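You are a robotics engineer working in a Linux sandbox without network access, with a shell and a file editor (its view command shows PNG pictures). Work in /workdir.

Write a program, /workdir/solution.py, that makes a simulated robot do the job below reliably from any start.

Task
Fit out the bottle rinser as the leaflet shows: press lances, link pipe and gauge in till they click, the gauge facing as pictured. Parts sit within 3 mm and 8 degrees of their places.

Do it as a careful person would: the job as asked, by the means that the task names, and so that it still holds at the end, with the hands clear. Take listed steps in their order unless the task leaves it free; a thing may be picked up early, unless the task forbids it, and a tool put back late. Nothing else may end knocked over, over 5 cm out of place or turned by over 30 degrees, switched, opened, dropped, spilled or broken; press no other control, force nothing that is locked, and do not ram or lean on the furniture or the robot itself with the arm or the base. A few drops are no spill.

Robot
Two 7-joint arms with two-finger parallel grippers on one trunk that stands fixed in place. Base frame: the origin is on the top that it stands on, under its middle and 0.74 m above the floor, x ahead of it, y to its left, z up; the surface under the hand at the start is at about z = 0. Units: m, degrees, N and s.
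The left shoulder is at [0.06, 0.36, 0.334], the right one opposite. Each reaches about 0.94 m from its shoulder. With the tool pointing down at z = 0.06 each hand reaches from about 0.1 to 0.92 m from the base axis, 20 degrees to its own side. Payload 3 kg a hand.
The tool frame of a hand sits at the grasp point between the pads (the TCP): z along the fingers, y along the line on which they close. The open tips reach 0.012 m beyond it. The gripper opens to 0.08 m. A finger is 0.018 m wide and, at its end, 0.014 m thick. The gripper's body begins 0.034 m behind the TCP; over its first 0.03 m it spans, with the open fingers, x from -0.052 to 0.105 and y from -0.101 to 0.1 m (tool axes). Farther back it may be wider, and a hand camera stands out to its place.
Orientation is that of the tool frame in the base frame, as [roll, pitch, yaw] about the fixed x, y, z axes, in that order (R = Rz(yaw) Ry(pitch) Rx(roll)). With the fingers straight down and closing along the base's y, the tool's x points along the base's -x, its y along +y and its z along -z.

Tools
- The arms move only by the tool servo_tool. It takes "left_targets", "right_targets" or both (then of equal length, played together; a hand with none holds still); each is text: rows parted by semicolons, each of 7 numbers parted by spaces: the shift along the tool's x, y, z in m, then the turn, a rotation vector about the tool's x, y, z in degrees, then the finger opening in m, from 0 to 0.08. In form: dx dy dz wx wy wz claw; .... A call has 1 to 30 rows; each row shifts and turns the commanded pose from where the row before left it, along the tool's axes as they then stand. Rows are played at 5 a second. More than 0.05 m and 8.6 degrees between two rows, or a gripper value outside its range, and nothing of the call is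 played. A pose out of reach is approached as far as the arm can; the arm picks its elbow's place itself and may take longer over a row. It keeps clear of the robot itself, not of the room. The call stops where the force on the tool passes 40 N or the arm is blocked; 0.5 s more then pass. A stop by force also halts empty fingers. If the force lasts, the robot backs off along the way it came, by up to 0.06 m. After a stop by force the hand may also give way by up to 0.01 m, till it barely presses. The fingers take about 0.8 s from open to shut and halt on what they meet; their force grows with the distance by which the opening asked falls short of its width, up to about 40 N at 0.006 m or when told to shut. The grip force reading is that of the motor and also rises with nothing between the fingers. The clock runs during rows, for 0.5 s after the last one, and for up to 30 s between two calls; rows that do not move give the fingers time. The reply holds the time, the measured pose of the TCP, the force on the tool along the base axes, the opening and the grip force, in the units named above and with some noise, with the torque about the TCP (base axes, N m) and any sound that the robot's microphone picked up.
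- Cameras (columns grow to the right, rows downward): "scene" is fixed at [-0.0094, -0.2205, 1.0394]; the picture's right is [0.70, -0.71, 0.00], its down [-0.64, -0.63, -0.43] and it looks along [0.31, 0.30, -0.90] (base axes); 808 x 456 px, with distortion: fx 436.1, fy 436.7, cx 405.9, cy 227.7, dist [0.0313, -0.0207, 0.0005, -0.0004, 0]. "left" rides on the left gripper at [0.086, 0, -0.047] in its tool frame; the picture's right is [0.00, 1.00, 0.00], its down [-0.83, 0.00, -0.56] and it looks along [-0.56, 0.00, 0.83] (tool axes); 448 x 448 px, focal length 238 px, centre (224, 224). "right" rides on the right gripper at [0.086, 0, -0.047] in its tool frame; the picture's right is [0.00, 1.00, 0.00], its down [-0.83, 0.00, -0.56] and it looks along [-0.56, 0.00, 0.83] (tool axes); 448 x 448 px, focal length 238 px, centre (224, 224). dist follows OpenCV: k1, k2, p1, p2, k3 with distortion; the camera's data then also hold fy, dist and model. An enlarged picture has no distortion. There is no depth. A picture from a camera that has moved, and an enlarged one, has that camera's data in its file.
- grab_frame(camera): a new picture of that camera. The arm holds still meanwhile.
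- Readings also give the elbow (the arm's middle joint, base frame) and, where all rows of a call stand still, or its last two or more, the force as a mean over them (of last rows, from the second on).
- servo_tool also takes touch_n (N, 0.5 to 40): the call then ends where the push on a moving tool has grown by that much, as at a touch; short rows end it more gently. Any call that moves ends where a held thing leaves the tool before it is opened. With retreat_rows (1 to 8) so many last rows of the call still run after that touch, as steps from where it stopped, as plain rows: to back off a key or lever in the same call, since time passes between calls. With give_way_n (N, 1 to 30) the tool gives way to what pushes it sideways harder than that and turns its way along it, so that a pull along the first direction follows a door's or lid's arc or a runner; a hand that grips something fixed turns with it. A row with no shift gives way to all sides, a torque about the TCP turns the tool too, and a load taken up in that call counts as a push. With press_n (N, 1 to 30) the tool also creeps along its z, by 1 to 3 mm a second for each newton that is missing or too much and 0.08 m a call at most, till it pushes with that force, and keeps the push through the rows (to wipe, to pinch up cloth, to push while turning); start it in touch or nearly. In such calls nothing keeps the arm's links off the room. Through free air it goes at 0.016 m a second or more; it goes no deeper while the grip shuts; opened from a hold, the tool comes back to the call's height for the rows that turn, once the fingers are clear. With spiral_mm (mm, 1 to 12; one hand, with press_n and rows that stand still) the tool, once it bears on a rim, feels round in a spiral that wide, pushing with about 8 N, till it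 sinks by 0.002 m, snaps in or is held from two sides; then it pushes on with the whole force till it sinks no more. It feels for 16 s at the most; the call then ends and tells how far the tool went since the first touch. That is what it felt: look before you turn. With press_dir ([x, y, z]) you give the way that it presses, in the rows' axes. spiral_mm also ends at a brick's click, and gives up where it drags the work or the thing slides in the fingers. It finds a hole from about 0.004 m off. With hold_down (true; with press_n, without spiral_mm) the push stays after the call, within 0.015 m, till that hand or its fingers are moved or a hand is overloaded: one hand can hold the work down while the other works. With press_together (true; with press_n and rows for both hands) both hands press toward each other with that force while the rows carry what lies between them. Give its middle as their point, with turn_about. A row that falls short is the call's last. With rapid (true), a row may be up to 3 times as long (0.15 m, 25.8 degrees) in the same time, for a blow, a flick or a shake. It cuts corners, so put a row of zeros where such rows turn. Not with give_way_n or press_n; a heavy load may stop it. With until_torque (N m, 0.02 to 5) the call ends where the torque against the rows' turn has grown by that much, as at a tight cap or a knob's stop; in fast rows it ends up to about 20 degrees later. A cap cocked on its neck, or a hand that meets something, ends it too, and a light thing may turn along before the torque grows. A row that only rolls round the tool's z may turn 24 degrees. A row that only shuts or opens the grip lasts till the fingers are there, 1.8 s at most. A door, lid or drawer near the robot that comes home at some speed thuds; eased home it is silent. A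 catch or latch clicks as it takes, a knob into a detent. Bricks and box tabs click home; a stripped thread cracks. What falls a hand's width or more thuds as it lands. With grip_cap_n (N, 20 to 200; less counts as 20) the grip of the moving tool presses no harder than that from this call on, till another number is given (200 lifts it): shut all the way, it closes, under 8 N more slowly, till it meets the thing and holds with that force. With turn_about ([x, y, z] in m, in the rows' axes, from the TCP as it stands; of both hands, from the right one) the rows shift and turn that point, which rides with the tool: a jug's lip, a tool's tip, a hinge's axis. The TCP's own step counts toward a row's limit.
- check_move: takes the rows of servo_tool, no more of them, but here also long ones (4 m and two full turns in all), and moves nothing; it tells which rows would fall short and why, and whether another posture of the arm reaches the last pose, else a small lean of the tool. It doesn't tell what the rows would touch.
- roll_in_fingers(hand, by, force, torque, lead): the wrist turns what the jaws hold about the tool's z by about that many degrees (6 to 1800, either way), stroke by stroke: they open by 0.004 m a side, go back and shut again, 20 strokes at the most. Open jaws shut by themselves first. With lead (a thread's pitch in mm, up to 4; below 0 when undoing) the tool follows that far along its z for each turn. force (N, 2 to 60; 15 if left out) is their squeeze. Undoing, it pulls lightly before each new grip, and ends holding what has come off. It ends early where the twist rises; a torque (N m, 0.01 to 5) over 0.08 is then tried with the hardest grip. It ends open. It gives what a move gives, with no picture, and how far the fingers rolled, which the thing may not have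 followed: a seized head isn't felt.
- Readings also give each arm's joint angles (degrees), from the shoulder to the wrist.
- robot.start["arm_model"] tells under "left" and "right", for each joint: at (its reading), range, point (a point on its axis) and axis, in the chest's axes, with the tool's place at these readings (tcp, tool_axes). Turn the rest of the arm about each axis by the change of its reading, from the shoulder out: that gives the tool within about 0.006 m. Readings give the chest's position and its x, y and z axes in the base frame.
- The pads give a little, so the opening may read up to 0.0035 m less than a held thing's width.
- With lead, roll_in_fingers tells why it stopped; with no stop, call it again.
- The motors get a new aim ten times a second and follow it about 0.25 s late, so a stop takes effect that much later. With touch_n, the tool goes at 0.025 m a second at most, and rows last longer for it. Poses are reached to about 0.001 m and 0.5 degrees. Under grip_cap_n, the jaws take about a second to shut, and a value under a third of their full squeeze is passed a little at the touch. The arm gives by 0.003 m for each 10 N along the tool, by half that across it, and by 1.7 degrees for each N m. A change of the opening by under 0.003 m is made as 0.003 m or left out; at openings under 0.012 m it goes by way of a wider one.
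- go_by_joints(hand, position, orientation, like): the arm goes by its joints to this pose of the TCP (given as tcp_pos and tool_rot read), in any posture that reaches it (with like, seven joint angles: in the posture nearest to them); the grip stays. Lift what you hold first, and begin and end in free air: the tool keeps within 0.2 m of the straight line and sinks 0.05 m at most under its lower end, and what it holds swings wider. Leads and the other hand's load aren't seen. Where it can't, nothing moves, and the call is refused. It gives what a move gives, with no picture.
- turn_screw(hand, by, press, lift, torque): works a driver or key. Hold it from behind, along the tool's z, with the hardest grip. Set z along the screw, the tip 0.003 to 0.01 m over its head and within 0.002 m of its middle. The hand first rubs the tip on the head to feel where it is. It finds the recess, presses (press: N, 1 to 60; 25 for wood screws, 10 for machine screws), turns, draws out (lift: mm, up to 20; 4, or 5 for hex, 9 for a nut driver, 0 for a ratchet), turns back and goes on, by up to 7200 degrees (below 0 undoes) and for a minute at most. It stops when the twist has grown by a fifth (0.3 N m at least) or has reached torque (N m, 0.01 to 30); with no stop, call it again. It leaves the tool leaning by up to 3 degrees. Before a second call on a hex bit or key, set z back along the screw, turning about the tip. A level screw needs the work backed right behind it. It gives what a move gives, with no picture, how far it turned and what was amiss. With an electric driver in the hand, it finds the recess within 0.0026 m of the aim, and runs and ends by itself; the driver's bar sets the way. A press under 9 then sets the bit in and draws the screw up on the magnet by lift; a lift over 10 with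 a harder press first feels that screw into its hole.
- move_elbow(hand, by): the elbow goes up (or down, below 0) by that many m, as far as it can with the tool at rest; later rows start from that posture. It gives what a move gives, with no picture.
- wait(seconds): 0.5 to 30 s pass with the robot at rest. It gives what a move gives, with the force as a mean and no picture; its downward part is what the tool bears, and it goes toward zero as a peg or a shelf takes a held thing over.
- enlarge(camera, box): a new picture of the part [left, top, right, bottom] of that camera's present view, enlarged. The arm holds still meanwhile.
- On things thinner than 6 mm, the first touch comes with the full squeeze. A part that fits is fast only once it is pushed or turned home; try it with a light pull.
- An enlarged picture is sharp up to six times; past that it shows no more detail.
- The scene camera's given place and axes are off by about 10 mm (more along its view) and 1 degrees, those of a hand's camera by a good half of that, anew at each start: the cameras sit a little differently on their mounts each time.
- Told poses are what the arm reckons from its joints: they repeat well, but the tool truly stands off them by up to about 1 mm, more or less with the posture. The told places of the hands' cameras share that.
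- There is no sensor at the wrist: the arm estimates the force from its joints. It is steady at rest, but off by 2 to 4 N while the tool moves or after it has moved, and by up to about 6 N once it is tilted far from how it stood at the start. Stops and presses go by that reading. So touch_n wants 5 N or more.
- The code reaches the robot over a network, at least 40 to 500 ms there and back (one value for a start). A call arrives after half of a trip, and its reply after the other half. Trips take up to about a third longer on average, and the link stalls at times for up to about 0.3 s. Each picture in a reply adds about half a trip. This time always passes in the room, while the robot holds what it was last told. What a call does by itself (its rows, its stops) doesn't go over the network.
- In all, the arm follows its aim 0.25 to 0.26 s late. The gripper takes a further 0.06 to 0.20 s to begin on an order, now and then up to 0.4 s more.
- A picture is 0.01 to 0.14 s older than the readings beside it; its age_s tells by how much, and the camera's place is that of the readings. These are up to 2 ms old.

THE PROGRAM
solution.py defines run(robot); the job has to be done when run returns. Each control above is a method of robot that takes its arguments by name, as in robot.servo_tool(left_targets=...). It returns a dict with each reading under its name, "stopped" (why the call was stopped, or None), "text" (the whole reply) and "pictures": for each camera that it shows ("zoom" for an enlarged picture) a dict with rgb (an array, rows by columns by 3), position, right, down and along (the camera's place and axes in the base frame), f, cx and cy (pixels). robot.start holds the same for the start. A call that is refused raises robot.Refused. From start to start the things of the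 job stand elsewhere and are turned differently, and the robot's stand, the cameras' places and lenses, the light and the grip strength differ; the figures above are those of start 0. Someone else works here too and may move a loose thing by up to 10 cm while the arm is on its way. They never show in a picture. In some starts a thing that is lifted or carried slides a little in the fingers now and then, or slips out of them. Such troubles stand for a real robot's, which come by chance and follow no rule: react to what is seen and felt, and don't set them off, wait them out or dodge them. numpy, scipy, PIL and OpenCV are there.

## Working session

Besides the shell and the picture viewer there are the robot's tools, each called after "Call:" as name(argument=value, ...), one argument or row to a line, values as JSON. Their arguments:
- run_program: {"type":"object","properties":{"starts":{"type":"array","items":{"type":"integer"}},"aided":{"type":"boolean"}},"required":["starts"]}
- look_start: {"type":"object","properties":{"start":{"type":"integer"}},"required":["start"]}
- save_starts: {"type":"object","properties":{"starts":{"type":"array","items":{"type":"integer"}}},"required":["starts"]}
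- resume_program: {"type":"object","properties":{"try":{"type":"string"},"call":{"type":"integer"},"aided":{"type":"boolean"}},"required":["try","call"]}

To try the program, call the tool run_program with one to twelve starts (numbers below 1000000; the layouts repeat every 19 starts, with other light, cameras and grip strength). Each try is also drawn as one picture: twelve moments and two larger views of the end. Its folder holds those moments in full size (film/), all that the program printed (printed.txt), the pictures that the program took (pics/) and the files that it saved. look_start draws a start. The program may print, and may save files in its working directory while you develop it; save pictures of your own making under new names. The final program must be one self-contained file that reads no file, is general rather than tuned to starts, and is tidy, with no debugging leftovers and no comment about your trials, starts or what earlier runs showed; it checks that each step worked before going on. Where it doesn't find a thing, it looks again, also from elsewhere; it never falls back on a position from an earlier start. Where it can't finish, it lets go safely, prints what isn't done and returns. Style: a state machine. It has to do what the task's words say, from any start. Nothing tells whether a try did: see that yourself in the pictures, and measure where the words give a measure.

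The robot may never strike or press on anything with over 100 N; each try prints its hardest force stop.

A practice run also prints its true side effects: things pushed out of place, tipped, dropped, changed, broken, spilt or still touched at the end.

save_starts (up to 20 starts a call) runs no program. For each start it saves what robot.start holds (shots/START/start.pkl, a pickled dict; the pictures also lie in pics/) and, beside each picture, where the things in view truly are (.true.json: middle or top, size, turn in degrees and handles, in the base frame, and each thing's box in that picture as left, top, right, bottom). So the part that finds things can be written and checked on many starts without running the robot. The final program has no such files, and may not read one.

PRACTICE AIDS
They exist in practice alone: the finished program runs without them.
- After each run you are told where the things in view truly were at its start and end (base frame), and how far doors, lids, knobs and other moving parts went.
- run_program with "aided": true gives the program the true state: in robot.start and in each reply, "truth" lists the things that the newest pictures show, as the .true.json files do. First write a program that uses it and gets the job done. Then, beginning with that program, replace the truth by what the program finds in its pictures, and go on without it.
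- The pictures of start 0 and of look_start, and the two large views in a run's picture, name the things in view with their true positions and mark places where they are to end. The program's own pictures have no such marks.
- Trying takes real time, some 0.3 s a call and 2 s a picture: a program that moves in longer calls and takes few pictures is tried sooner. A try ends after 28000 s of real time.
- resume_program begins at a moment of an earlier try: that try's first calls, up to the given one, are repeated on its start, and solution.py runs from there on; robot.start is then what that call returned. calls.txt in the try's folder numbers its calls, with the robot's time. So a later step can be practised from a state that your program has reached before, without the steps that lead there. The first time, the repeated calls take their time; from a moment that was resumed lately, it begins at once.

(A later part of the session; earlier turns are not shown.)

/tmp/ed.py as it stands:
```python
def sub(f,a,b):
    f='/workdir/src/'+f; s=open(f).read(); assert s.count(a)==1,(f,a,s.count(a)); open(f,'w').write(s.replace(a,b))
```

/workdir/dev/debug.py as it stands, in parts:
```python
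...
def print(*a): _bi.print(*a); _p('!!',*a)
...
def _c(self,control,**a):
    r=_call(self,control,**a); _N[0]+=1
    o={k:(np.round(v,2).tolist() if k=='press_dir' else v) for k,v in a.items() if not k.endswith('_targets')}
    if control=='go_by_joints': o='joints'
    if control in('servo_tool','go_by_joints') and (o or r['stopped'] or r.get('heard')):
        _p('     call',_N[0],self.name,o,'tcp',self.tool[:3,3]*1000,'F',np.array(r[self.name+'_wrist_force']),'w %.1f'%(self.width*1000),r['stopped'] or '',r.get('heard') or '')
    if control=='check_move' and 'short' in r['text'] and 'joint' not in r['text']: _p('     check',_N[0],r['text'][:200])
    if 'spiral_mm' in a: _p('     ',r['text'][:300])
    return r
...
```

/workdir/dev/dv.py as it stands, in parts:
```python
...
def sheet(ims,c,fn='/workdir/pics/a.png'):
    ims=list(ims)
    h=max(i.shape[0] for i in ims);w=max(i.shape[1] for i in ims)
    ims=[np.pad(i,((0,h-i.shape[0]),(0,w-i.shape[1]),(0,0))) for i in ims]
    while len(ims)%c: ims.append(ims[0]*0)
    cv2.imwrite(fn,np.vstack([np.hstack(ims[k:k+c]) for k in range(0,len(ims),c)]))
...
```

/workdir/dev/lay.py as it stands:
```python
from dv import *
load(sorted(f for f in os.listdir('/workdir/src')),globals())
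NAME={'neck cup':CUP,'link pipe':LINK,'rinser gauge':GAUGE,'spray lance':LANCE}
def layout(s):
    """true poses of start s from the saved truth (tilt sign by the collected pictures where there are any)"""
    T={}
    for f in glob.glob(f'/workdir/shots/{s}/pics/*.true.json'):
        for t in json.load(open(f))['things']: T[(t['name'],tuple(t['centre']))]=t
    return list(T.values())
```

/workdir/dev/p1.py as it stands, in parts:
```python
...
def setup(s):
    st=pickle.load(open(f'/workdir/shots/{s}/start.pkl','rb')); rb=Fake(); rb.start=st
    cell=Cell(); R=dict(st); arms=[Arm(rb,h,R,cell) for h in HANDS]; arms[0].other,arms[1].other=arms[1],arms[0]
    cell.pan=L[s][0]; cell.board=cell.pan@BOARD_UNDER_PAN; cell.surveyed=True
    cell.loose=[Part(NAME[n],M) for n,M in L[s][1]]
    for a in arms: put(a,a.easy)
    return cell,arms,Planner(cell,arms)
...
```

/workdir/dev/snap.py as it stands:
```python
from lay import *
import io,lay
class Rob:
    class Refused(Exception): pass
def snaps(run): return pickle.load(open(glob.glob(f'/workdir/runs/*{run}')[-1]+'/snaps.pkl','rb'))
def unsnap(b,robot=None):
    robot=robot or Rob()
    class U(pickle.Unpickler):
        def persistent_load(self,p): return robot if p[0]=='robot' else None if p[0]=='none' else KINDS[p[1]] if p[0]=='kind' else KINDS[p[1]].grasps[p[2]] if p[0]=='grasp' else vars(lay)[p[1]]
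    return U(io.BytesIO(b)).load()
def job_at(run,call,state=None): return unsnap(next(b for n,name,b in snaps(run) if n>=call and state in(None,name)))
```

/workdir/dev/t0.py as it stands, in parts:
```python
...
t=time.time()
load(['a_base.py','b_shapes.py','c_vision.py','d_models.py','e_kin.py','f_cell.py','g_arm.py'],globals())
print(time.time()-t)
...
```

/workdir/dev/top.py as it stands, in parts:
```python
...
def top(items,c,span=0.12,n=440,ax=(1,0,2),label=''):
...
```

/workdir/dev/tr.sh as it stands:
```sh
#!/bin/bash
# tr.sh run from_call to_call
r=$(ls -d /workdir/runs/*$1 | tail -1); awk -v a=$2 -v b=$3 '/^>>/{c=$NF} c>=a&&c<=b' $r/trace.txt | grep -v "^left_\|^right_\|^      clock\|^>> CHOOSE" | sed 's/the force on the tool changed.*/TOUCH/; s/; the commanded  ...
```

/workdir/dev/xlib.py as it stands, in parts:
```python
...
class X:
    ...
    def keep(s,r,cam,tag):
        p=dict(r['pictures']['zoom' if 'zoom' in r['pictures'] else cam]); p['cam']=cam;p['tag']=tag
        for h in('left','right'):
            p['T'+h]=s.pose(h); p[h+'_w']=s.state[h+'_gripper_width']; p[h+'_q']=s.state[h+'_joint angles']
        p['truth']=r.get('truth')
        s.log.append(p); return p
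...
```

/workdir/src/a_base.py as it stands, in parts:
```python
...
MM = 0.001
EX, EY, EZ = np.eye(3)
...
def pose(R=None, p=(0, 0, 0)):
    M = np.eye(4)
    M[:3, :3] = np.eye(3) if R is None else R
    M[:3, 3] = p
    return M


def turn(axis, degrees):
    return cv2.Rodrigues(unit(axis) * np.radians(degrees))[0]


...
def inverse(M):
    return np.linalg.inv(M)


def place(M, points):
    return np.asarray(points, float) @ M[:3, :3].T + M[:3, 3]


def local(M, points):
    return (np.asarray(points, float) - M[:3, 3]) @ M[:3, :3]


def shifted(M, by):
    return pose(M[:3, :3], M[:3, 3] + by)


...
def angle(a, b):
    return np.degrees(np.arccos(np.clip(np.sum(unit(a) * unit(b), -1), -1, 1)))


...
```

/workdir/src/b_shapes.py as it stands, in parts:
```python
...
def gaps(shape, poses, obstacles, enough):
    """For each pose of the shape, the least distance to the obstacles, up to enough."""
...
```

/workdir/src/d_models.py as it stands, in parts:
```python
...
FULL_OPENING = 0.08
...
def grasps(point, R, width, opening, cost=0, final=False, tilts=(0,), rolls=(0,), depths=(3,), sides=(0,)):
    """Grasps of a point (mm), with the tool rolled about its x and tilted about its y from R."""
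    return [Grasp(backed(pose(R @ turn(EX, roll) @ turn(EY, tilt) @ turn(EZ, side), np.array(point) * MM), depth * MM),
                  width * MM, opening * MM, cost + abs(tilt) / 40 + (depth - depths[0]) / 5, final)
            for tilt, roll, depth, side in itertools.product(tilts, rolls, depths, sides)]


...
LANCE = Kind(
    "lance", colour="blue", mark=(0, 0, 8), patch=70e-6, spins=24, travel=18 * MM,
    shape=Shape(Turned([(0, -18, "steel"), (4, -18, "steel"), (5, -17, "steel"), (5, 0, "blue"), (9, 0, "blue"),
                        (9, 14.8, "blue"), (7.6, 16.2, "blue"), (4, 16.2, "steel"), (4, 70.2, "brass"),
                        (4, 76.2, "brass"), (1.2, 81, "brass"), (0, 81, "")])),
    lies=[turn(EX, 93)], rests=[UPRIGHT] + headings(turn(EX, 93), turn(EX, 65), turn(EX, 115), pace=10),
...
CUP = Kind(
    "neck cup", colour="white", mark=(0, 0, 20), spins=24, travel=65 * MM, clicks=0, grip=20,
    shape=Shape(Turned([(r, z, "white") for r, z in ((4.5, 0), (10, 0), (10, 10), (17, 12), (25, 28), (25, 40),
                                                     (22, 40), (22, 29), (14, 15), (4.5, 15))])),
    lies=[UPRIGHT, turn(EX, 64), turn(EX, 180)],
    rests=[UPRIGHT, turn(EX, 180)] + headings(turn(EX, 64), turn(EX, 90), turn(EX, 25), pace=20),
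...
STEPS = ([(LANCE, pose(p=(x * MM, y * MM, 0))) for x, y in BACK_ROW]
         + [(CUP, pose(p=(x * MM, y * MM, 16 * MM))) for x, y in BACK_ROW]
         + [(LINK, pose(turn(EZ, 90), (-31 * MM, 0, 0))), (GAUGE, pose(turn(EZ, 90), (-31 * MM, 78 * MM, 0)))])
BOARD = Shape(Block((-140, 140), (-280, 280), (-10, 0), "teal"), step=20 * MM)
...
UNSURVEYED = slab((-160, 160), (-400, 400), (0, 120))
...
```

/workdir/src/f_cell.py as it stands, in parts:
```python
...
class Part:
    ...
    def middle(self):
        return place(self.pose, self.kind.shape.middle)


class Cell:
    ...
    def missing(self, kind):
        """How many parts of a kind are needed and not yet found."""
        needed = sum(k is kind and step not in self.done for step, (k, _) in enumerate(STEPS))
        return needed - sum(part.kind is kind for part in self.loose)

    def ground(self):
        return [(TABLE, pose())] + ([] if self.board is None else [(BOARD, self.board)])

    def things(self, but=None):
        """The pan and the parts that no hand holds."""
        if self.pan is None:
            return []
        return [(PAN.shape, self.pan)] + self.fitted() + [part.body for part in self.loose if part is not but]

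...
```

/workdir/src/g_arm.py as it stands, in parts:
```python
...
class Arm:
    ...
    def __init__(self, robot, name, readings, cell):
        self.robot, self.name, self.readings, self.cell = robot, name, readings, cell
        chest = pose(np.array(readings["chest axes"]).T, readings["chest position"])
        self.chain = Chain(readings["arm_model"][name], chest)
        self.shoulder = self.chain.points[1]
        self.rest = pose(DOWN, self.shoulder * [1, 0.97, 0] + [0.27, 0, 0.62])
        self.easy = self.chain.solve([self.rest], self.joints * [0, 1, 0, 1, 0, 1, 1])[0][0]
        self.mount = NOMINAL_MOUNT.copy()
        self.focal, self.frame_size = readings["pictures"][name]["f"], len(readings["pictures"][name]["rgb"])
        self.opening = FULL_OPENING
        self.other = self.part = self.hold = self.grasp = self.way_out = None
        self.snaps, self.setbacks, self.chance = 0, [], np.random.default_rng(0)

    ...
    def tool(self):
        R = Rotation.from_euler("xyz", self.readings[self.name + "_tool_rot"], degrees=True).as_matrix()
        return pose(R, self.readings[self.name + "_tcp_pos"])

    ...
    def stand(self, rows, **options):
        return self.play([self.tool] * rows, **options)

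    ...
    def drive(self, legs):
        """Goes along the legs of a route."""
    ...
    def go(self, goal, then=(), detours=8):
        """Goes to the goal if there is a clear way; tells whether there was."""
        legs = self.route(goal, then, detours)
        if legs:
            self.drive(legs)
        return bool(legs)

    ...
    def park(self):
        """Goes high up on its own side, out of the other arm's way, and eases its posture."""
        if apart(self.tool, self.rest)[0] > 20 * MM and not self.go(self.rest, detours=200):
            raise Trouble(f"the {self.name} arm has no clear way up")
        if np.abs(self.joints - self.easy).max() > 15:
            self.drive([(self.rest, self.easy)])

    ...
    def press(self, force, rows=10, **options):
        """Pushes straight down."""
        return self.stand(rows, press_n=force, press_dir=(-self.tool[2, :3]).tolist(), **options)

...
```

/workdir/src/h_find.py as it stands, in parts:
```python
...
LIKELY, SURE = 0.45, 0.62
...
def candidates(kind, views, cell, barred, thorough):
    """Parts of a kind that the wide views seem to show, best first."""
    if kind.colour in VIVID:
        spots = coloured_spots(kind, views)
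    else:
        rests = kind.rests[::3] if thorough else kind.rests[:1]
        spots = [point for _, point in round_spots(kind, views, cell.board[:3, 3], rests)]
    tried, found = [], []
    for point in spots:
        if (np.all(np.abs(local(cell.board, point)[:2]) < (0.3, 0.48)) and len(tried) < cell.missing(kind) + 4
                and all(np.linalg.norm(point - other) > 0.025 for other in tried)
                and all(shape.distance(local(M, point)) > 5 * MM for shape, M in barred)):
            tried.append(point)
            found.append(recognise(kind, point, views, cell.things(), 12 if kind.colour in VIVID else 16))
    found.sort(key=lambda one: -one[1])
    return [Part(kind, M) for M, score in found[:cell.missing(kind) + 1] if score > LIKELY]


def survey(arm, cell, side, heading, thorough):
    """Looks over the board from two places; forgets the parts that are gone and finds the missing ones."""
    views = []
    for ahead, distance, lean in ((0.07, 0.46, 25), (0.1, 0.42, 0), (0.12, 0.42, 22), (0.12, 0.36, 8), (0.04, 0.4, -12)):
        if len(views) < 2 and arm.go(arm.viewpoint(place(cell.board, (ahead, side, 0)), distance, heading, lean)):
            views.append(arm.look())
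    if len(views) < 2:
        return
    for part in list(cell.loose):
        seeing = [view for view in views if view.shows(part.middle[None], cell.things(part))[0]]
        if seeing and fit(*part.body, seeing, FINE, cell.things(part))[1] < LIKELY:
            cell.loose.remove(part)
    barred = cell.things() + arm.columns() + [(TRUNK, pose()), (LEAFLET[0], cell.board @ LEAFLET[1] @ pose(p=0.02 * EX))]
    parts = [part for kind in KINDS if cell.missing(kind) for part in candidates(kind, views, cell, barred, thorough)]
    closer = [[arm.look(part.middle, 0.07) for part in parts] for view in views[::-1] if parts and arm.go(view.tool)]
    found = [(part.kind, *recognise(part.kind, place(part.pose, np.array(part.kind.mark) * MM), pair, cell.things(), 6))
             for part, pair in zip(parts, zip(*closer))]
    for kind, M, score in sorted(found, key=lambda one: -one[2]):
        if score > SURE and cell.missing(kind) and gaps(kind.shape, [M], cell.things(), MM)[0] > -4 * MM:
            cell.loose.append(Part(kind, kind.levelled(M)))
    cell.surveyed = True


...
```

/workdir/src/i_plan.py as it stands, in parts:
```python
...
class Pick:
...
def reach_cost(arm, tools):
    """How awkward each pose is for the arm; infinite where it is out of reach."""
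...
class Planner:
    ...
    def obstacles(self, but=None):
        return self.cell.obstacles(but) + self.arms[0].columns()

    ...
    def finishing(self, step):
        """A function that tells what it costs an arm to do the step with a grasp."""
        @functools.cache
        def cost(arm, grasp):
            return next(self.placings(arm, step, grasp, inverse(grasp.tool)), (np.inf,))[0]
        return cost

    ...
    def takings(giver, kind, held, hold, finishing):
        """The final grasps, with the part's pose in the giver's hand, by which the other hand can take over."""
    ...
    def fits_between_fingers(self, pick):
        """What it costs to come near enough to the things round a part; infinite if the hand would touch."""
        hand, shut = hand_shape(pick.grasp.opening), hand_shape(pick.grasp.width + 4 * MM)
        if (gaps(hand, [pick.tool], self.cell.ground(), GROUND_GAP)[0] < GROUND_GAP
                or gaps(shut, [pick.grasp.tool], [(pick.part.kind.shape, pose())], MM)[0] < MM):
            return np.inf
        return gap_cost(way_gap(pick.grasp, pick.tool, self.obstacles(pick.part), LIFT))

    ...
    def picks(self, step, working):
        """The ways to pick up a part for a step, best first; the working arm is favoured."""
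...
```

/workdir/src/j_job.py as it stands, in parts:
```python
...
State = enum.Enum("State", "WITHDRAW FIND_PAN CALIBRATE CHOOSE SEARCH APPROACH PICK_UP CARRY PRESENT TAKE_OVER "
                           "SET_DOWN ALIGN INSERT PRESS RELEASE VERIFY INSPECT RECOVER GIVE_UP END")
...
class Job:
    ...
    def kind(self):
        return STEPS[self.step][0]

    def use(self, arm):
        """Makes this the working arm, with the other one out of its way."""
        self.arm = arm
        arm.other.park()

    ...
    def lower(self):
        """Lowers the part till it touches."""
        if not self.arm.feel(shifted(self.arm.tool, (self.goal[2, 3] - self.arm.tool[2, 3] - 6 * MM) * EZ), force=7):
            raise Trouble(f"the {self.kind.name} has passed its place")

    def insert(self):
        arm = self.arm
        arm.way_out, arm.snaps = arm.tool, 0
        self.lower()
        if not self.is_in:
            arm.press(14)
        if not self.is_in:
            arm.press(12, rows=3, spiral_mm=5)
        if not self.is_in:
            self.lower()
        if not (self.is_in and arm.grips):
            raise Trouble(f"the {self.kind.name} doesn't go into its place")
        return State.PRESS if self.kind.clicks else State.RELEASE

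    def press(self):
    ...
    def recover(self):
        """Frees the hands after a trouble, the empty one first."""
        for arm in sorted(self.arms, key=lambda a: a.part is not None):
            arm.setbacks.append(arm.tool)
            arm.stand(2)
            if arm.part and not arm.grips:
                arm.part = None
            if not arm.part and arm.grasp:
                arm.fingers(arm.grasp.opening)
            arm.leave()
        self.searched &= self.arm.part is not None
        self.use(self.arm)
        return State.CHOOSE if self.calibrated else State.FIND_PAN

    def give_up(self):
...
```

```bash
cd /workdir/dev && cat > u2.py <<'E'
from snap import *
for call,st in((176,'recover'),(193,'approach'),(212,'approach')):
    J=job_at('016_start10',call,st); c=J.cell
    print(call,[(p.kind.name,(p.middle*1000).round().tolist(),round(angle(p.pose[:3,2],EZ))) for p in c.loose],c.done)
    if st=='approach':
        a=J.arm; print(a.name,a.tool[:3,3],a.joints,[M[:3,3] for M in a.setbacks])
        for p in c.loose:
            if p.kind is CUP:
                pk=Pick(a,p,p.pose,CUP.grasps[0]); print(reach_cost(a,[pk.tool]),J.planner.fits_between_fingers(pk),J.planner.finishing(J.step)(a,CUP.grasps[0]))
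        print(next(J.planner.picks(J.step,a),None) is None)
E
OMP_NUM_THREADS=1 python u2.py; cd ..; dev/tr.sh 016_start10 25 70 | grep -A30 SEARCH | cut -c1-120 | head -40
```

```text
176 [('neck cup', [339.0, -313.0, 20.0], 0), ('gauge', [276.0, 56.0, 21.0], 90), ('link pipe', [265.0, -86.0, 19.0], 95)] {0, 1, 2, 3}
193 [('neck cup', [339.0, -313.0, 20.0], 0), ('gauge', [276.0, 56.0, 21.0], 90), ('link pipe', [265.0, -86.0, 19.0], 95), ('neck cup', [339.0, -314.0, 19.0], 0)] {0, 1, 2, 3}
left [ 0.3004 -0.002   0.3614] [ 18.7 -21.1  31.5 132.   18.3  73.   41.3] [array([ 0.2319, -0.2128,  0.1177])]
[1.0208] inf 0.5913185802054227
[1.0414] inf 0.5913185802054227
True
212 [('gauge', [276.0, 56.0, 21.0], 90), ('link pipe', [265.0, -86.0, 19.0], 95), ('neck cup', [339.0, -314.0, 19.0], 0), ('neck cup', [229.0, -215.0, 28.0], 0)] {0, 1, 2, 3}
left [ 0.2999 -0.0034  0.3627] [ 18.8 -20.7  31.5 131.5  18.2  73.6  42.5] [array([ 0.2319, -0.2128,  0.1177]), array([ 0.3004, -0.002 ,  0.3614])]
[1.0207] 0.0 0.5946532322688872
[0.774] 0.0 0.5946532322688872
False
>> SEARCH step 0 left call 41
recognise lance v[12, 13] 0.69 [286.09 175.14 59.07] err [0.1 0.1 0.1] tilt 0.5/0
recognise lance v[12, 13] 0.71 [356.58 230.46 58.77] err [ 0.6 0.5 -0.2] tilt 0.6/0
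recognise lance v[12, 13] 0.73 [426.42 174.84 59.18] err [ 0.4 -0.2 0.2] tilt 0.5/0
recognise neck cup v[12, 13] 0.89 [ 436.02 -170.78 29.57] err [ 0. -0.8 -0.4] tilt 0.8/0
recognise neck cup v[12, 13] 0.91 [ 232.32 -213.45 29.4 ] err [-0.7 -0.4 -0.6] tilt 0.3/0
recognise neck cup v[12, 13] 0.87 [ 339.61 -313.96 19.43] err [-0.4 -1. -0.6] tilt 0.6/0
recognise neck cup v[12, 13] 0.68 [273.43 43.01 7.42] err [ 40.4 256. -22.6] tilt 3.5/0
recognise neck cup v[12, 13] 0.47 [100.47 25.47 15.96] err [-132.5 238.5 -14. ] tilt 89.5/0
recognise link pipe v[12, 13] 0.76 [264.53 -87. 18.83] err [-1.5 0. -0.2] tilt 93.8/95
recognise gauge v[12, 13] 0.77 [275.9 55.66 21.02] err [ 0.9 -0.3 0. ] tilt 90.1/90
recognise gauge v[12, 13] 0.27 [354.99 207.12 110.44] err [ 80. 151.1 89.4] tilt 64.0/90
recognise gauge v[12, 13] 0.30 [265.46 187.57 39.81] err [ -9.5 131.6 18.8] tilt 67.2/90
recognise lance v[14, 23] 0.86 [426.71 175.14 59.15] err [0.7 0.1 0.2] tilt 0.1/0
recognise lance v[15, 24] 0.85 [356.65 230.42 59.03] err [0.6 0.4 0. ] tilt 0.0/0
recognise lance v[16, 25] 0.87 [286.4 175.59 58.62] err [ 0.4 0.6 -0.4] tilt 0.0/0
recognise neck cup v[17, 26] 0.95 [ 232.57 -213.31 29.78] err [-0.4 -0.3 -0.2] tilt 0.1/0
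recognise neck cup v[18, 27] 0.96 [ 435.86 -170.25 30.48] err [-0.1 -0.2 0.5] tilt 0.1/0
recognise neck cup v[19, 28] 0.95 [ 339.49 -313.47 20.09] err [-0.5 -0.5 0.1] tilt 0.1/0
recognise neck cup v[20, 29] 0.28 [274.18 42.73 9.36] err [ 41.2 255.7 -20.6] tilt 3.4/0
recognise link pipe v[21, 30] 0.88 [264.7 -86.35 19.07] err [-1.3 0.6 0.1] tilt 94.6/95
recognise gauge v[22, 31] 0.93 [275.73 55.68 21.38] err [ 0.7 -0.3 0.4] tilt 89.9/90
cpu 56
>> APPROACH step 0 left call 68
pick left lance 0 w 0.008 at [426.65 175.14 80.65] lean 0
```

```bash
cd /workdir && PYTHONPATH=/tmp python - <<'E'
from ed import sub
sub('f_cell.py','''    def ground(self):''','''    def has_room_for(self, part):
        """Whether the part lies neither in another thing nor where one of its kind is known to be."""
        twins = [place(M, shape.middle) for shape, M in self.things() if shape is part.kind.shape]
        return (all(np.linalg.norm(part.middle - twin) > 15 * MM for twin in twins)
                and gaps(part.kind.shape, [part.pose], self.things(), MM)[0] > -4 * MM)

    def ground(self):''')
sub('h_find.py','''    tried, found = [], []
    for point in spots:
        if (np.all(np.abs(local(cell.board, point)[:2]) < (0.3, 0.48)) and len(tried) < cell.missing(kind) + 4
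''','''        barred = [(shape, M) for shape, M in barred if shape is not LANCE.shape]
    tried, found = [place(M, np.array(kind.mark) * MM) for shape, M in barred if shape is kind.shape], []
    for point in spots:
        if (np.all(np.abs(local(cell.board, point)[:2]) < (0.3, 0.48)) and len(found) < cell.missing(kind) + 4
''')
sub('h_find.py','''        if score > SURE and cell.missing(kind) and gaps(kind.shape, [M], cell.things(), MM)[0] > -4 * MM:
''','''        if score > SURE and cell.missing(kind) and cell.has_room_for(Part(kind, M)):
''')
sub('j_job.py','''        self.lower()
        if not self.is_in:
            arm.press(14)
        if not self.is_in:
            arm.press(12, rows=3, spiral_mm=5)
        if not self.is_in:
            self.lower()
''','''        self.lower()
        for _ in range(3):
            height = arm.tool[2, 3]
            if not self.is_in:
                arm.press(14, rows=15)
            if not self.is_in and height - arm.tool[2, 3] < 2 * MM:
                arm.press(12, rows=3, spiral_mm=5)
            if self.is_in or height - arm.tool[2, 3] < 2 * MM:
                break
            self.lower()
''')
sub('j_job.py','''            arm.setbacks.append(arm.tool)
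            arm.stand(2)''','''            arm.setbacks.append(arm.aim)
            arm.stand(2)''')
sub('j_job.py','''        self.use(self.arm)
        return State.CHOOSE if self.calibrated''','''        self.use(self.arm)
        self.arm.park()
        return State.CHOOSE if self.calibrated''')
sub('g_arm.py','''        self.opening = FULL_OPENING
        self.other''','''        self.opening, self.aim = FULL_OPENING, self.rest
        self.other''')
sub('g_arm.py','''        if legs:
            self.drive(legs)''','''        if legs:
            self.aim = goal
            self.drive(legs)''')
E
sed -i "s/    if control=='go_by_joints': o='joints'/    if control=='go_by_joints': o=''/" dev/debug.py; ./build.sh
```

```text
(no output)
```

Call:
run_program(
  starts=[2,7,9,12,13,14,17,18],
  aided=true,
)

```text
start 2: the program ran to its end; ended at 678 s after 370 calls; force stops 0; side effects: none; picture: runs/020_start2/film.png
truly, at the start (base frame, m): neck cup middle [0.436, -0.27, 0.03], turned -90.0 degrees; neck cup middle [0.335, -0.365, 0.03], turned -4.0 degrees; neck cup middle [0.24, -0.255, 0.03], turned 101.0 degrees; spray lance middle [0.426, 0.075, 0.059], turned -90.0 degrees; spray lance middle [0.356, 0.13, 0.059], turned -90.0 degrees; spray lance middle [0.286, 0.075, 0.059], turned -90.0 degrees; link pipe middle [0.275, -0.129, 0.019], turned 78.0 degrees; rinser gauge middle [0.468, 0.159, 0.021], turned 75.0 degrees; rinser leaflet middle [0.618, -0.118, 0.133], turned -92.0 degrees; rinser pan middle [0.381, -0.094, 0.032], turned -90.0 degrees
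truly, at the end (base frame, m): neck cup middle [0.407, -0.178, 0.09], turned -77.0 degrees; neck cup middle [0.407, -0.022, 0.09], turned 10.0 degrees; neck cup middle [0.408, -0.1, 0.09], turned 134.0 degrees; spray lance middle [0.407, -0.178, 0.085], turned -118.0 degrees; spray lance middle [0.407, -0.1, 0.085], turned -129.0 degrees; spray lance middle [0.407, -0.022, 0.085], turned -106.0 degrees; link pipe middle [0.345, -0.101, 0.064], turned -90.0 degrees; rinser gauge middle [0.345, -0.022, 0.074], turned -90.0 degrees
pick_up: the left arm stopped in row 4 (left hand): the held thing left the tool; the commanded pose is now the measured one
pick_up: the right arm stopped in row 4 (right hand): the held thing left the tool; the commanded pose is now the measured one
The rinser is fitted out.

start 7: the program ran to its end; ended at 647 s after 356 calls; force stops 0; side effects: none; picture: runs/020_start7/film.png
truly, at the start (base frame, m): neck cup middle [0.371, -0.095, 0.03], turned -159.0 degrees; neck cup middle [0.281, -0.21, 0.02], turned 173.0 degrees; neck cup middle [0.178, -0.057, 0.03], turned 83.0 degrees; spray lance middle [0.376, 0.275, 0.059], turned -90.0 degrees; spray lance middle [0.306, 0.33, 0.059], turned -90.0 degrees; spray lance middle [0.236, 0.275, 0.059], turned -90.0 degrees; link pipe middle [0.247, 0.351, 0.019], turned 40.0 degrees; rinser gauge middle [0.188, 0.286, 0.021], turned -17.0 degrees; rinser leaflet middle [0.567, 0.101, 0.133], turned -94.0 degrees; rinser pan middle [0.331, 0.105, 0.032], turned -90.0 degrees; teal work board middle [0.301, 0.1, 0.013], turned -90.0 degrees
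truly, at the end (base frame, m): neck cup middle [0.357, 0.023, 0.09], turned -146.0 degrees; neck cup middle [0.357, 0.178, 0.09], turned -150.0 degrees; neck cup middle [0.357, 0.101, 0.09], turned 121.0 degrees; spray lance middle [0.357, 0.023, 0.085], turned -106.0 degrees; spray lance middle [0.357, 0.101, 0.085], turned -107.0 degrees; spray lance middle [0.357, 0.179, 0.085], turned -114.0 degrees; link pipe middle [0.295, 0.1, 0.064], turned -90.0 degrees; rinser gauge middle [0.295, 0.179, 0.074], turned -90.0 degrees
The rinser is fitted out.

start 9: the program ran to its end; ended at 572 s after 310 calls; force stops 0; side effects: none; picture: runs/020_start9/film.png
truly, at the start (base frame, m): neck cup middle [0.469, -0.135, 0.03], turned 18.0 degrees; neck cup middle [0.368, -0.205, 0.03], turned 165.0 degrees; neck cup middle [0.28, -0.12, 0.03], turned -90.0 degrees; spray lance middle [0.426, 0.225, 0.059], turned -90.0 degrees; spray lance middle [0.356, 0.28, 0.059], turned -90.0 degrees; spray lance middle [0.286, 0.225, 0.059], turned -90.0 degrees; link pipe middle [0.248, -0.214, 0.017], turned 107.0 degrees; rinser gauge middle [0.241, 0.201, 0.021], turned -131.0 degrees; rinser leaflet middle [0.631, 0.059, 0.133], turned -91.0 degrees; rinser pan middle [0.381, 0.055, 0.032], turned -90.0 degrees
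truly, at the end (base frame, m): neck cup middle [0.407, -0.028, 0.09], turned 32.0 degrees; neck cup middle [0.408, 0.129, 0.09], turned -164.0 degrees; neck cup middle [0.407, 0.05, 0.09], turned -67.0 degrees; spray lance middle [0.407, -0.028, 0.085], turned -133.0 degrees; spray lance middle [0.408, 0.128, 0.085], turned -108.0 degrees; spray lance middle [0.407, 0.05, 0.085], turned -120.0 degrees; link pipe middle [0.345, 0.05, 0.064], turned -90.0 degrees; rinser gauge middle [0.346, 0.128, 0.074], turned -90.0 degrees
The rinser is fitted out.

start 12: the program ran to its end; ended at 591 s after 325 calls; force stops 0; side effects: none; picture: runs/020_start12/film.png
truly, at the start (base frame, m): neck cup middle [0.436, -0.17, 0.03], turned -90.0 degrees; neck cup middle [0.449, -0.244, 0.03], turned 143.0 degrees; neck cup middle [0.276, -0.249, 0.03], turned 179.0 degrees; spray lance middle [0.426, 0.175, 0.059], turned -90.0 degrees; spray lance middle [0.356, 0.23, 0.059], turned -90.0 degrees; spray lance middle [0.286, 0.175, 0.059], turned -90.0 degrees; link pipe middle [0.249, 0.113, 0.019], turned 163.0 degrees; rinser gauge middle [0.217, 0.012, 0.021], turned -166.0 degrees; rinser leaflet middle [0.633, 0.002, 0.133], turned -90.0 degrees; rinser pan middle [0.381, 0.006, 0.032], turned -90.0 degrees; teal work board middle [0.351, 0.0, 0.013], turned -90.0 degrees
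truly, at the end (base frame, m): neck cup middle [0.408, 0.0, 0.09], turned -39.0 degrees; neck cup middle [0.408, -0.078, 0.09], turned 165.0 degrees; neck cup middle [0.408, 0.079, 0.09], turned -144.0 degrees; spray lance middle [0.407, -0.078, 0.085], turned -119.0 degrees; spray lance middle [0.407, 0.078, 0.085], turned -107.0 degrees; spray lance middle [0.407, 0.0, 0.085], turned -121.0 degrees; link pipe middle [0.345, 0.0, 0.064], turned -90.0 degrees; rinser gauge middle [0.345, 0.078, 0.074], turned -90.0 degrees
pick_up: the neck cup isn't where it was
The rinser is fitted out.

start 13: the program ran to its end; ended at 638 s after 376 calls; force stops 0; side effects: none; picture: runs/020_start13/film.png
truly, at the start (base frame, m): neck cup middle [0.436, -0.17, 0.03], turned -90.0 degrees; neck cup middle [0.337, -0.323, 0.02], turned 37.0 degrees; neck cup middle [0.219, -0.228, 0.03], turned -134.0 degrees; spray lance middle [0.426, 0.175, 0.059], turned -90.0 degrees; spray lance middle [0.356, 0.23, 0.059], turned -90.0 degrees; spray lance middle [0.286, 0.175, 0.059], turned -90.0 degrees; link pipe middle [0.249, -0.117, 0.019], turned -15.0 degrees; rinser gauge middle [0.237, 0.259, 0.021], turned 126.0 degrees; rinser leaflet middle [0.624, 0.024, 0.133], turned -92.0 degrees; rinser pan middle [0.381, 0.005, 0.032], turned -90.0 degrees; teal work board middle [0.351, 0.0, 0.013], turned -90.0 degrees
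truly, at the end (base frame, m): neck cup middle [0.436, -0.17, 0.03], turned -90.0 degrees; neck cup middle [0.337, -0.323, 0.02], turned 37.0 degrees; neck cup middle [0.219, -0.228, 0.03], turned -134.0 degrees; spray lance middle [0.432, 0.133, 0.018], turned 73.0 degrees; spray lance middle [0.407, 0.0, 0.085], turned -129.0 degrees; spray lance middle [0.407, -0.078, 0.085], turned -136.0 degrees; link pipe middle [0.249, -0.117, 0.019], turned -15.0 degrees; rinser gauge middle [0.237, 0.259, 0.021], turned 126.0 degrees
pick_up: the left arm stopped in row 4 (left hand): the held thing left the tool; the commanded pose is now the measured one
pick_up: the right arm stopped in row 4 (right hand): the held thing left the tool; the commanded pose is now the measured one
approach: no hand gets at the lance
approach: no hand gets at the lance
approach: no hand gets at the lance
approach: no hand gets at the lance
approach: no hand gets at the lance
approach: no hand gets at the lance
approach: no hand gets at the lance
approach: no hand gets at the lance
approach: no hand gets at the lance
approach: no hand gets at the lance
approach: no hand gets at the lance
approach: no hand gets at the lance
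approach: no hand gets at the lance
Not fitted: 1 x lance, 3 x neck cup, 1 x link pipe, 1 x gauge.

start 14: the program ran to its end; ended at 483 s after 297 calls; force stops 0; side effects: none; picture: runs/020_start14/film.png
truly, at the start (base frame, m): neck cup middle [0.436, -0.17, 0.03], turned -90.0 degrees; neck cup middle [0.356, -0.302, 0.02], turned 179.0 degrees; neck cup middle [0.252, -0.236, 0.03], turned 32.0 degrees; spray lance middle [0.426, 0.175, 0.059], turned -90.0 degrees; spray lance middle [0.356, 0.23, 0.059], turned -90.0 degrees; spray lance middle [0.286, 0.175, 0.059], turned -90.0 degrees; link pipe middle [0.246, 0.019, 0.019], turned -167.0 degrees; rinser gauge middle [0.243, 0.115, 0.021], turned -100.0 degrees; rinser leaflet middle [0.616, -0.041, 0.133], turned -87.0 degrees; rinser pan middle [0.381, 0.005, 0.032], turned -90.0 degrees; teal work board middle [0.351, 0.0, 0.013], turned -90.0 degrees
truly, at the end (base frame, m): neck cup middle [0.408, -0.078, 0.09], turned -75.0 degrees; neck cup middle [0.407, 0.078, 0.09], turned -146.0 degrees; neck cup middle [0.407, 0.001, 0.09], turned 61.0 degrees; spray lance middle [0.407, -0.078, 0.085], turned -119.0 degrees; spray lance middle [0.407, 0.078, 0.085], turned -108.0 degrees; spray lance middle [0.407, 0.0, 0.085], turned -120.0 degrees; link pipe middle [0.345, 0.0, 0.064], turned -90.0 degrees; rinser gauge middle [0.345, 0.078, 0.074], turned -90.0 degrees
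The rinser is fitted out.

start 17: the program ran to its end; ended at 536 s after 302 calls; force stops 0; side effects: none; picture: runs/020_start17/film.png
truly, at the start (base frame, m): neck cup middle [0.436, -0.17, 0.03], turned -90.0 degrees; neck cup middle [0.454, -0.259, 0.03], turned 30.0 degrees; neck cup middle [0.235, -0.159, 0.03], turned -177.0 degrees; spray lance middle [0.426, 0.175, 0.059], turned -90.0 degrees; spray lance middle [0.356, 0.23, 0.059], turned -90.0 degrees; spray lance middle [0.286, 0.175, 0.059], turned -90.0 degrees; link pipe middle [0.281, -0.039, 0.019], turned 74.0 degrees; rinser gauge middle [0.224, 0.202, 0.021], turned -122.0 degrees; rinser leaflet middle [0.628, -0.015, 0.133], turned -91.0 degrees; rinser pan middle [0.381, 0.005, 0.032], turned -90.0 degrees; teal work board middle [0.351, 0.0, 0.013], turned -90.0 degrees
truly, at the end (base frame, m): neck cup middle [0.407, -0.001, 0.09], turned -60.0 degrees; neck cup middle [0.407, -0.078, 0.09], turned 65.0 degrees; neck cup middle [0.407, 0.077, 0.09], turned -130.0 degrees; spray lance middle [0.407, -0.078, 0.085], turned -133.0 degrees; spray lance middle [0.407, 0.078, 0.085], turned -106.0 degrees; spray lance middle [0.407, 0.0, 0.085], turned -120.0 degrees; link pipe middle [0.345, -0.001, 0.064], turned -90.0 degrees; rinser gauge middle [0.345, 0.078, 0.074], turned -90.0 degrees
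The rinser is fitted out.

start 18: the program ran to its end; ended at 520 s after 310 calls; force stops 0; side effects: none; picture: runs/020_start18/film.png
truly, at the start (base frame, m): neck cup middle [0.328, -0.174, 0.03], turned -39.0 degrees; neck cup middle [0.304, -0.278, 0.03], turned 28.0 degrees; neck cup middle [0.23, -0.17, 0.03], turned -90.0 degrees; spray lance middle [0.376, 0.175, 0.059], turned -90.0 degrees; spray lance middle [0.306, 0.23, 0.059], turned -90.0 degrees; spray lance middle [0.236, 0.175, 0.059], turned -90.0 degrees; link pipe middle [0.158, 0.011, 0.018], turned -89.0 degrees; rinser gauge middle [0.225, -0.235, 0.021], turned 42.0 degrees; rinser leaflet middle [0.572, -0.027, 0.133], turned -92.0 degrees; rinser pan middle [0.331, 0.005, 0.032], turned -90.0 degrees; teal work board middle [0.301, 0.0, 0.013], turned -90.0 degrees
truly, at the end (base frame, m): neck cup middle [0.357, -0.078, 0.09], turned -20.0 degrees; neck cup middle [0.357, 0.078, 0.09], turned 61.0 degrees; neck cup middle [0.357, 0.001, 0.09], turned -57.0 degrees; spray lance middle [0.357, -0.078, 0.085], turned -133.0 degrees; spray lance middle [0.357, 0.078, 0.085], turned -111.0 degrees; spray lance middle [0.357, 0.0, 0.085], turned -119.0 degrees; link pipe middle [0.295, 0.0, 0.064], turned -90.0 degrees; rinser gauge middle [0.295, 0.078, 0.074], turned -90.0 degrees
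The rinser is fitted out.
```

```bash
cd /workdir && python dev/sm.py 020 | grep -v "no hand gets\|SEARCH step 2" | cut -c1-170; cat dev/vw.py | head -20; grep -n "recognise lance" runs/020_start13/trace.txt | tail -3; cat dev/top.py
```

```text
020_start2 end clock 678.4 calls 370 cpu 17 | snaps 0:30 1:22 2:22 6:14 7:22 | low 
      PICK_UP6 pick_up: the left arm stopped in row 4 (left hand): the held thing left the tool; the commanded pose is now @220
      SEARCH step 6 left
      PICK_UP7 thud
      PICK_UP7 pick_up: the right arm stopped in row 4 (right hand): the held thing left the tool; the commanded pose is n @300
      SEARCH step 7 right
020_start7 end clock 647.1 calls 356 cpu 13 | snaps 0:30 1:22 2:22 6:14 7:22 | low insp/la=0.63 insp/ga=0.71
      SET_DOWN step 7 right
020_start9 end clock 571.4 calls 310 cpu 11 | snaps 0:30 1:22 2:22 6:30 7:30 | low 
020_start12 end clock 591.1 calls 325 cpu 13 | snaps 0:22 1:30 2:22 6:14 7:22 | low pick/ne=0.17 veri/ga=0.71 insp/la=0.66 insp/ga=0.71
      PICK_UP5 pick_up: the neck cup isn't where it was @186
      SEARCH step 5 left
020_start13 end clock 637.9 calls 376 cpu 18 | snaps 0:7 1:22 | low 
      PICK_UP0 pick_up: the left arm stopped in row 4 (left hand): the held thing left the tool; the commanded pose is now @78
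      PICK_UP1 pick_up: the right arm stopped in row 4 (right hand): the held thing left the tool; the commanded pose is n @130
      SEARCH step 1 right
      GIVE_UP2 Not fitted: 1 x lance, 3 x neck cup, 1 x link pipe, 1 x gauge. @374
020_start14 end clock 482.8 calls 297 cpu 12 | snaps 0:22 1:22 2:30 6:22 7:7 | low insp/la=0.65 insp/ga=0.71
020_start17 end clock 536.0 calls 302 cpu 12 | snaps 0:30 1:22 2:22 6:30 7:30 | low insp/la=0.68
020_start18 end clock 520.0 calls 310 cpu 13 | snaps 0:22 1:30 2:30 6:22 7:22 | low 
from dv import *
load(sorted(f for f in os.listdir('/workdir/src')),globals())
SH={k.name:k.shape for k in KINDS+(PAN,)}; SH['sockets']=SOCKETS
def getlog(run):
    r=sorted(glob.glob(f'/workdir/runs/*{run}'))[-1]; return pickle.load(open(r+'/log.pkl','rb'))
def view(e):
    p=dict(e['pic']); p['rgb']=cv2.imdecode(p['rgb'],1)
    return View(p,e['tool'],e['mount'],[(hand_shape(e['w'],False),e['tool'],MM),(hand_shape(e['ow']),e['other'],MM)])
if __name__=='__main__':
    D=getlog(sys.argv[1]); ims=[]
    for n in sys.argv[2:]:
        raw=n.endswith('r'); e=D['log'][int(n.rstrip('r'))]
        ims.append(draw(view(e),[] if raw else [(SH[f[1]],f[2]) for f in e['fits']],label=n+' '+' '.join('%s %.2f'%(f[1],f[3]) for f in e['fits']),gain=1.1))
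    sheet(ims,min(3,len(ims)))
190:     recognise lance v[94, 95] 0.83 [432.93 132.83  16.95] err [ 0.9 -0.2 -1.1] tilt 94.8/95
197:     recognise lance v[96, 97] 0.64 [432.29 133.37  15.88] err [ 0.3  0.4 -2.1] tilt 98.2/95
198:     recognise lance v[98, 99] 0.83 [433.15 133.07  17.14] err [ 1.2  0.1 -0.9] tilt 94.8/95
from p1 import *
COL={'red':(0,0,255),'blue':(255,80,0),'brass':(0,180,220),'white':(255,255,255),'black':(90,90,90),'dial':(200,200,255),'steel':(170,170,170),'teal':(90,90,0),'dark':(50,50,50)}
def top(items,c,span=0.12,n=440,ax=(1,0,2),label=''):
    im=np.zeros((n,n,3),np.uint8); P=[];C=[]
    for it in items:
        s,M=it[:2]; P.append(place(M,s.points)); C+=[it[2] if len(it)>2 else COL.get(k,(0,160,0)) for k in s.colours]
    P=np.vstack(P)-c
    for k in np.argsort(P[:,ax[2]]):
        u,v=-P[k,ax[0]]/span*n/2+n/2,-P[k,ax[1]]/span*n/2+n/2
        if 0<=u<n and 0<=v<n: cv2.circle(im,(int(u),int(v)),2,C[k],-1)
    cv2.putText(im,label,(4,14),0,0.45,(0,255,255),1); return im
if __name__=='__main__':
    ims=[]
    for s,k in((8,LINK),(1,LINK),(7,LINK),(7,GAUGE),(9,LINK),(4,GAUGE)):
        cell,arms,P=setup(s); part=[p for p in cell.loose if p.kind is k][0]
        ims.append(top([(BOARD,cell.board)]+[o for o in P.obstacles() if o[0].radius<0.3 and o[0] is not UNSURVEYED],part.middle,label=f'{s} {k.name}'))
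    sheet(ims,3)
```

```bash
cd /workdir/dev && OMP_NUM_THREADS=1 python vw.py 020_start13 96r 98 99 && python -c "
from PIL import Image; print(Image.open('/workdir/pics/a.png').size)"
```

```text
(1344, 448)
```

View /workdir/pics/a.png

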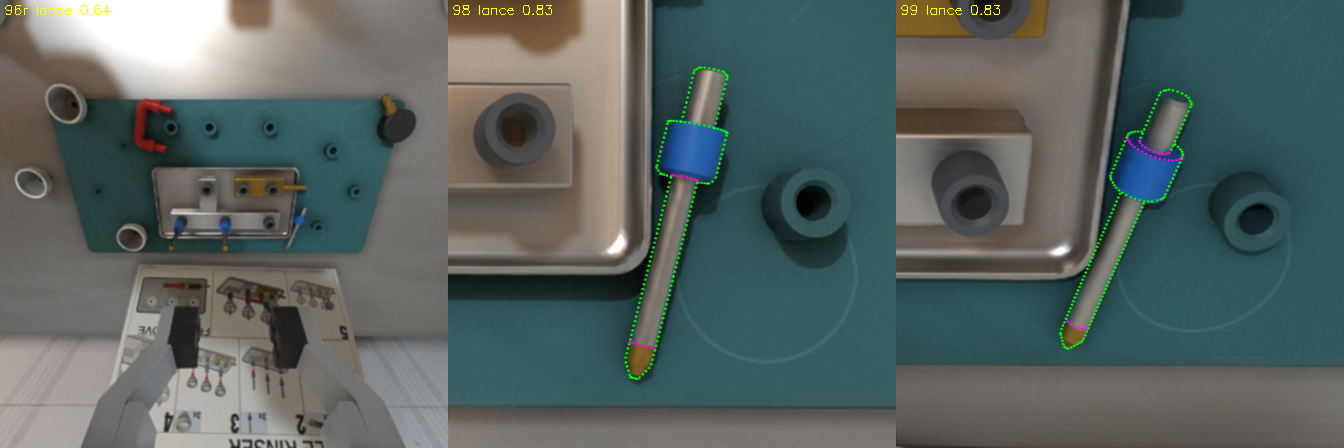

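```bash
cd /workdir/dev && cat > p8.py <<'E'
from top import *
def scene(seed):
    rng=np.random.default_rng(seed); s=int(rng.integers(19)); cell,arms,P=setup(s); step=int(rng.choice([0,1,2,4,6,6,7,7])); k=STEPS[step][0]
    cell.done=set(range(step)); need=collections.Counter(x for x,_ in STEPS[step:]); keep=[]
    for i in rng.permutation(len(cell.loose)):
        p=cell.loose[i]
        if need[p.kind]: need[p.kind]-=1; keep.append(p)
    cell.loose=keep; part=[p for p in keep if p.kind is k][0]; obs=P.obstacles(part)
    def rest(R,c):
        M=pose(R,c-R@k.shape.middle); pts=place(M,k.shape.points); on=np.any(np.all(np.abs(local(cell.board,pts)[:,:2])<[.14,.28],1))
        return shifted(M,(0.0102*on-pts[:,2].min())*EZ)
    def ok(M):
        c=local(cell.pan,place(M,k.shape.middle)); return gaps(k.shape,[M],obs,0.01)[0]>0 and not(-.0625<c[0]<.0725 and abs(c[1])<.125)
    while 1:
        R=turn(EZ,rng.uniform(0,360))@k.lies[rng.integers(len(k.lies))]; c=part.middle+np.r_[rng.normal(0,.04,2),0]
        if ok(rest(R,c)): break
    if rng.random()<.5:
        w=turn(EZ,rng.uniform(0,360))@EX*0.002
        for _ in range(30):
            if ok(rest(R,c+w)): c=c+w
    part.pose=rest(R,c); return s,cell,arms,P,step,part
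def quality(P,arms,step,part):
    k=part.kind; pk=next((p for p in P.picks(step,arms[1]) if p.part is part),None)
    return 'none' if pk is None else 'direct' if pk.grasp.final else 'handover' if next(P.takings(pk.arm,k,pk.grasp,inverse(pk.grasp.tool),P.finishing(step)),None) else 'detour'
def pic(cell,P,part,label,extra=[]): return top([(BOARD,cell.board)]+[o for o in P.obstacles() if o[0].radius<0.3 and o[0] is not UNSURVEYED]+extra,part.middle,n=330,label=label)
if __name__=='__main__':
    n=collections.Counter(); bad=[]
    for seed in range(int(sys.argv[1]),int(sys.argv[2])):
        s,cell,arms,P,step,part=scene(seed); t=time.time(); r=quality(P,arms,step,part); n[part.kind.name,r]+=1
        if r=='none': bad.append(seed)
    print(sorted(n.items()),bad)
E
export OMP_NUM_THREADS=1; time (python p8.py 0 50 & python p8.py 50 100; wait)
```

```text
[(('gauge', 'detour'), 1), (('gauge', 'handover'), 12), (('lance', 'handover'), 12), (('lance', 'none'), 5), (('link pipe', 'handover'), 13), (('link pipe', 'none'), 1), (('neck cup', 'detour'), 1), (('neck cup', 'direct'), 1), (('neck cup', 'none'), 4)] [3, 15, 18, 19, 22, 26, 29, 30, 33, 34]
[(('gauge', 'detour'), 1), (('gauge', 'handover'), 11), (('gauge', 'none'), 1), (('lance', 'handover'), 11), (('lance', 'none'), 3), (('link pipe', 'handover'), 17), (('neck cup', 'direct'), 1), (('neck cup', 'none'), 5)] [58, 67, 68, 70, 78, 81, 82, 91, 94]
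real	5m21.355s
user	10m11.961s
sys	0m0.193s
```

```bash
cd /workdir/dev && cat > p9.py <<'E'
from p8 import *
ims=[]
for seed in map(int,sys.argv[1:]):
    s,cell,arms,P,step,part=scene(seed); ims.append(pic(cell,P,part,f'{seed} {part.kind.name} tilt {angle(part.pose[:3,2],EZ):.0f} {part.middle[:2].round(2)}'))
sheet(ims,5,'/workdir/pics/a.png')
E
OMP_NUM_THREADS=1 python p9.py 3 15 18 19 22 26 29 30 33 34 58 67 68 70 78 81 82 91 94
```

```text
(no output)
```

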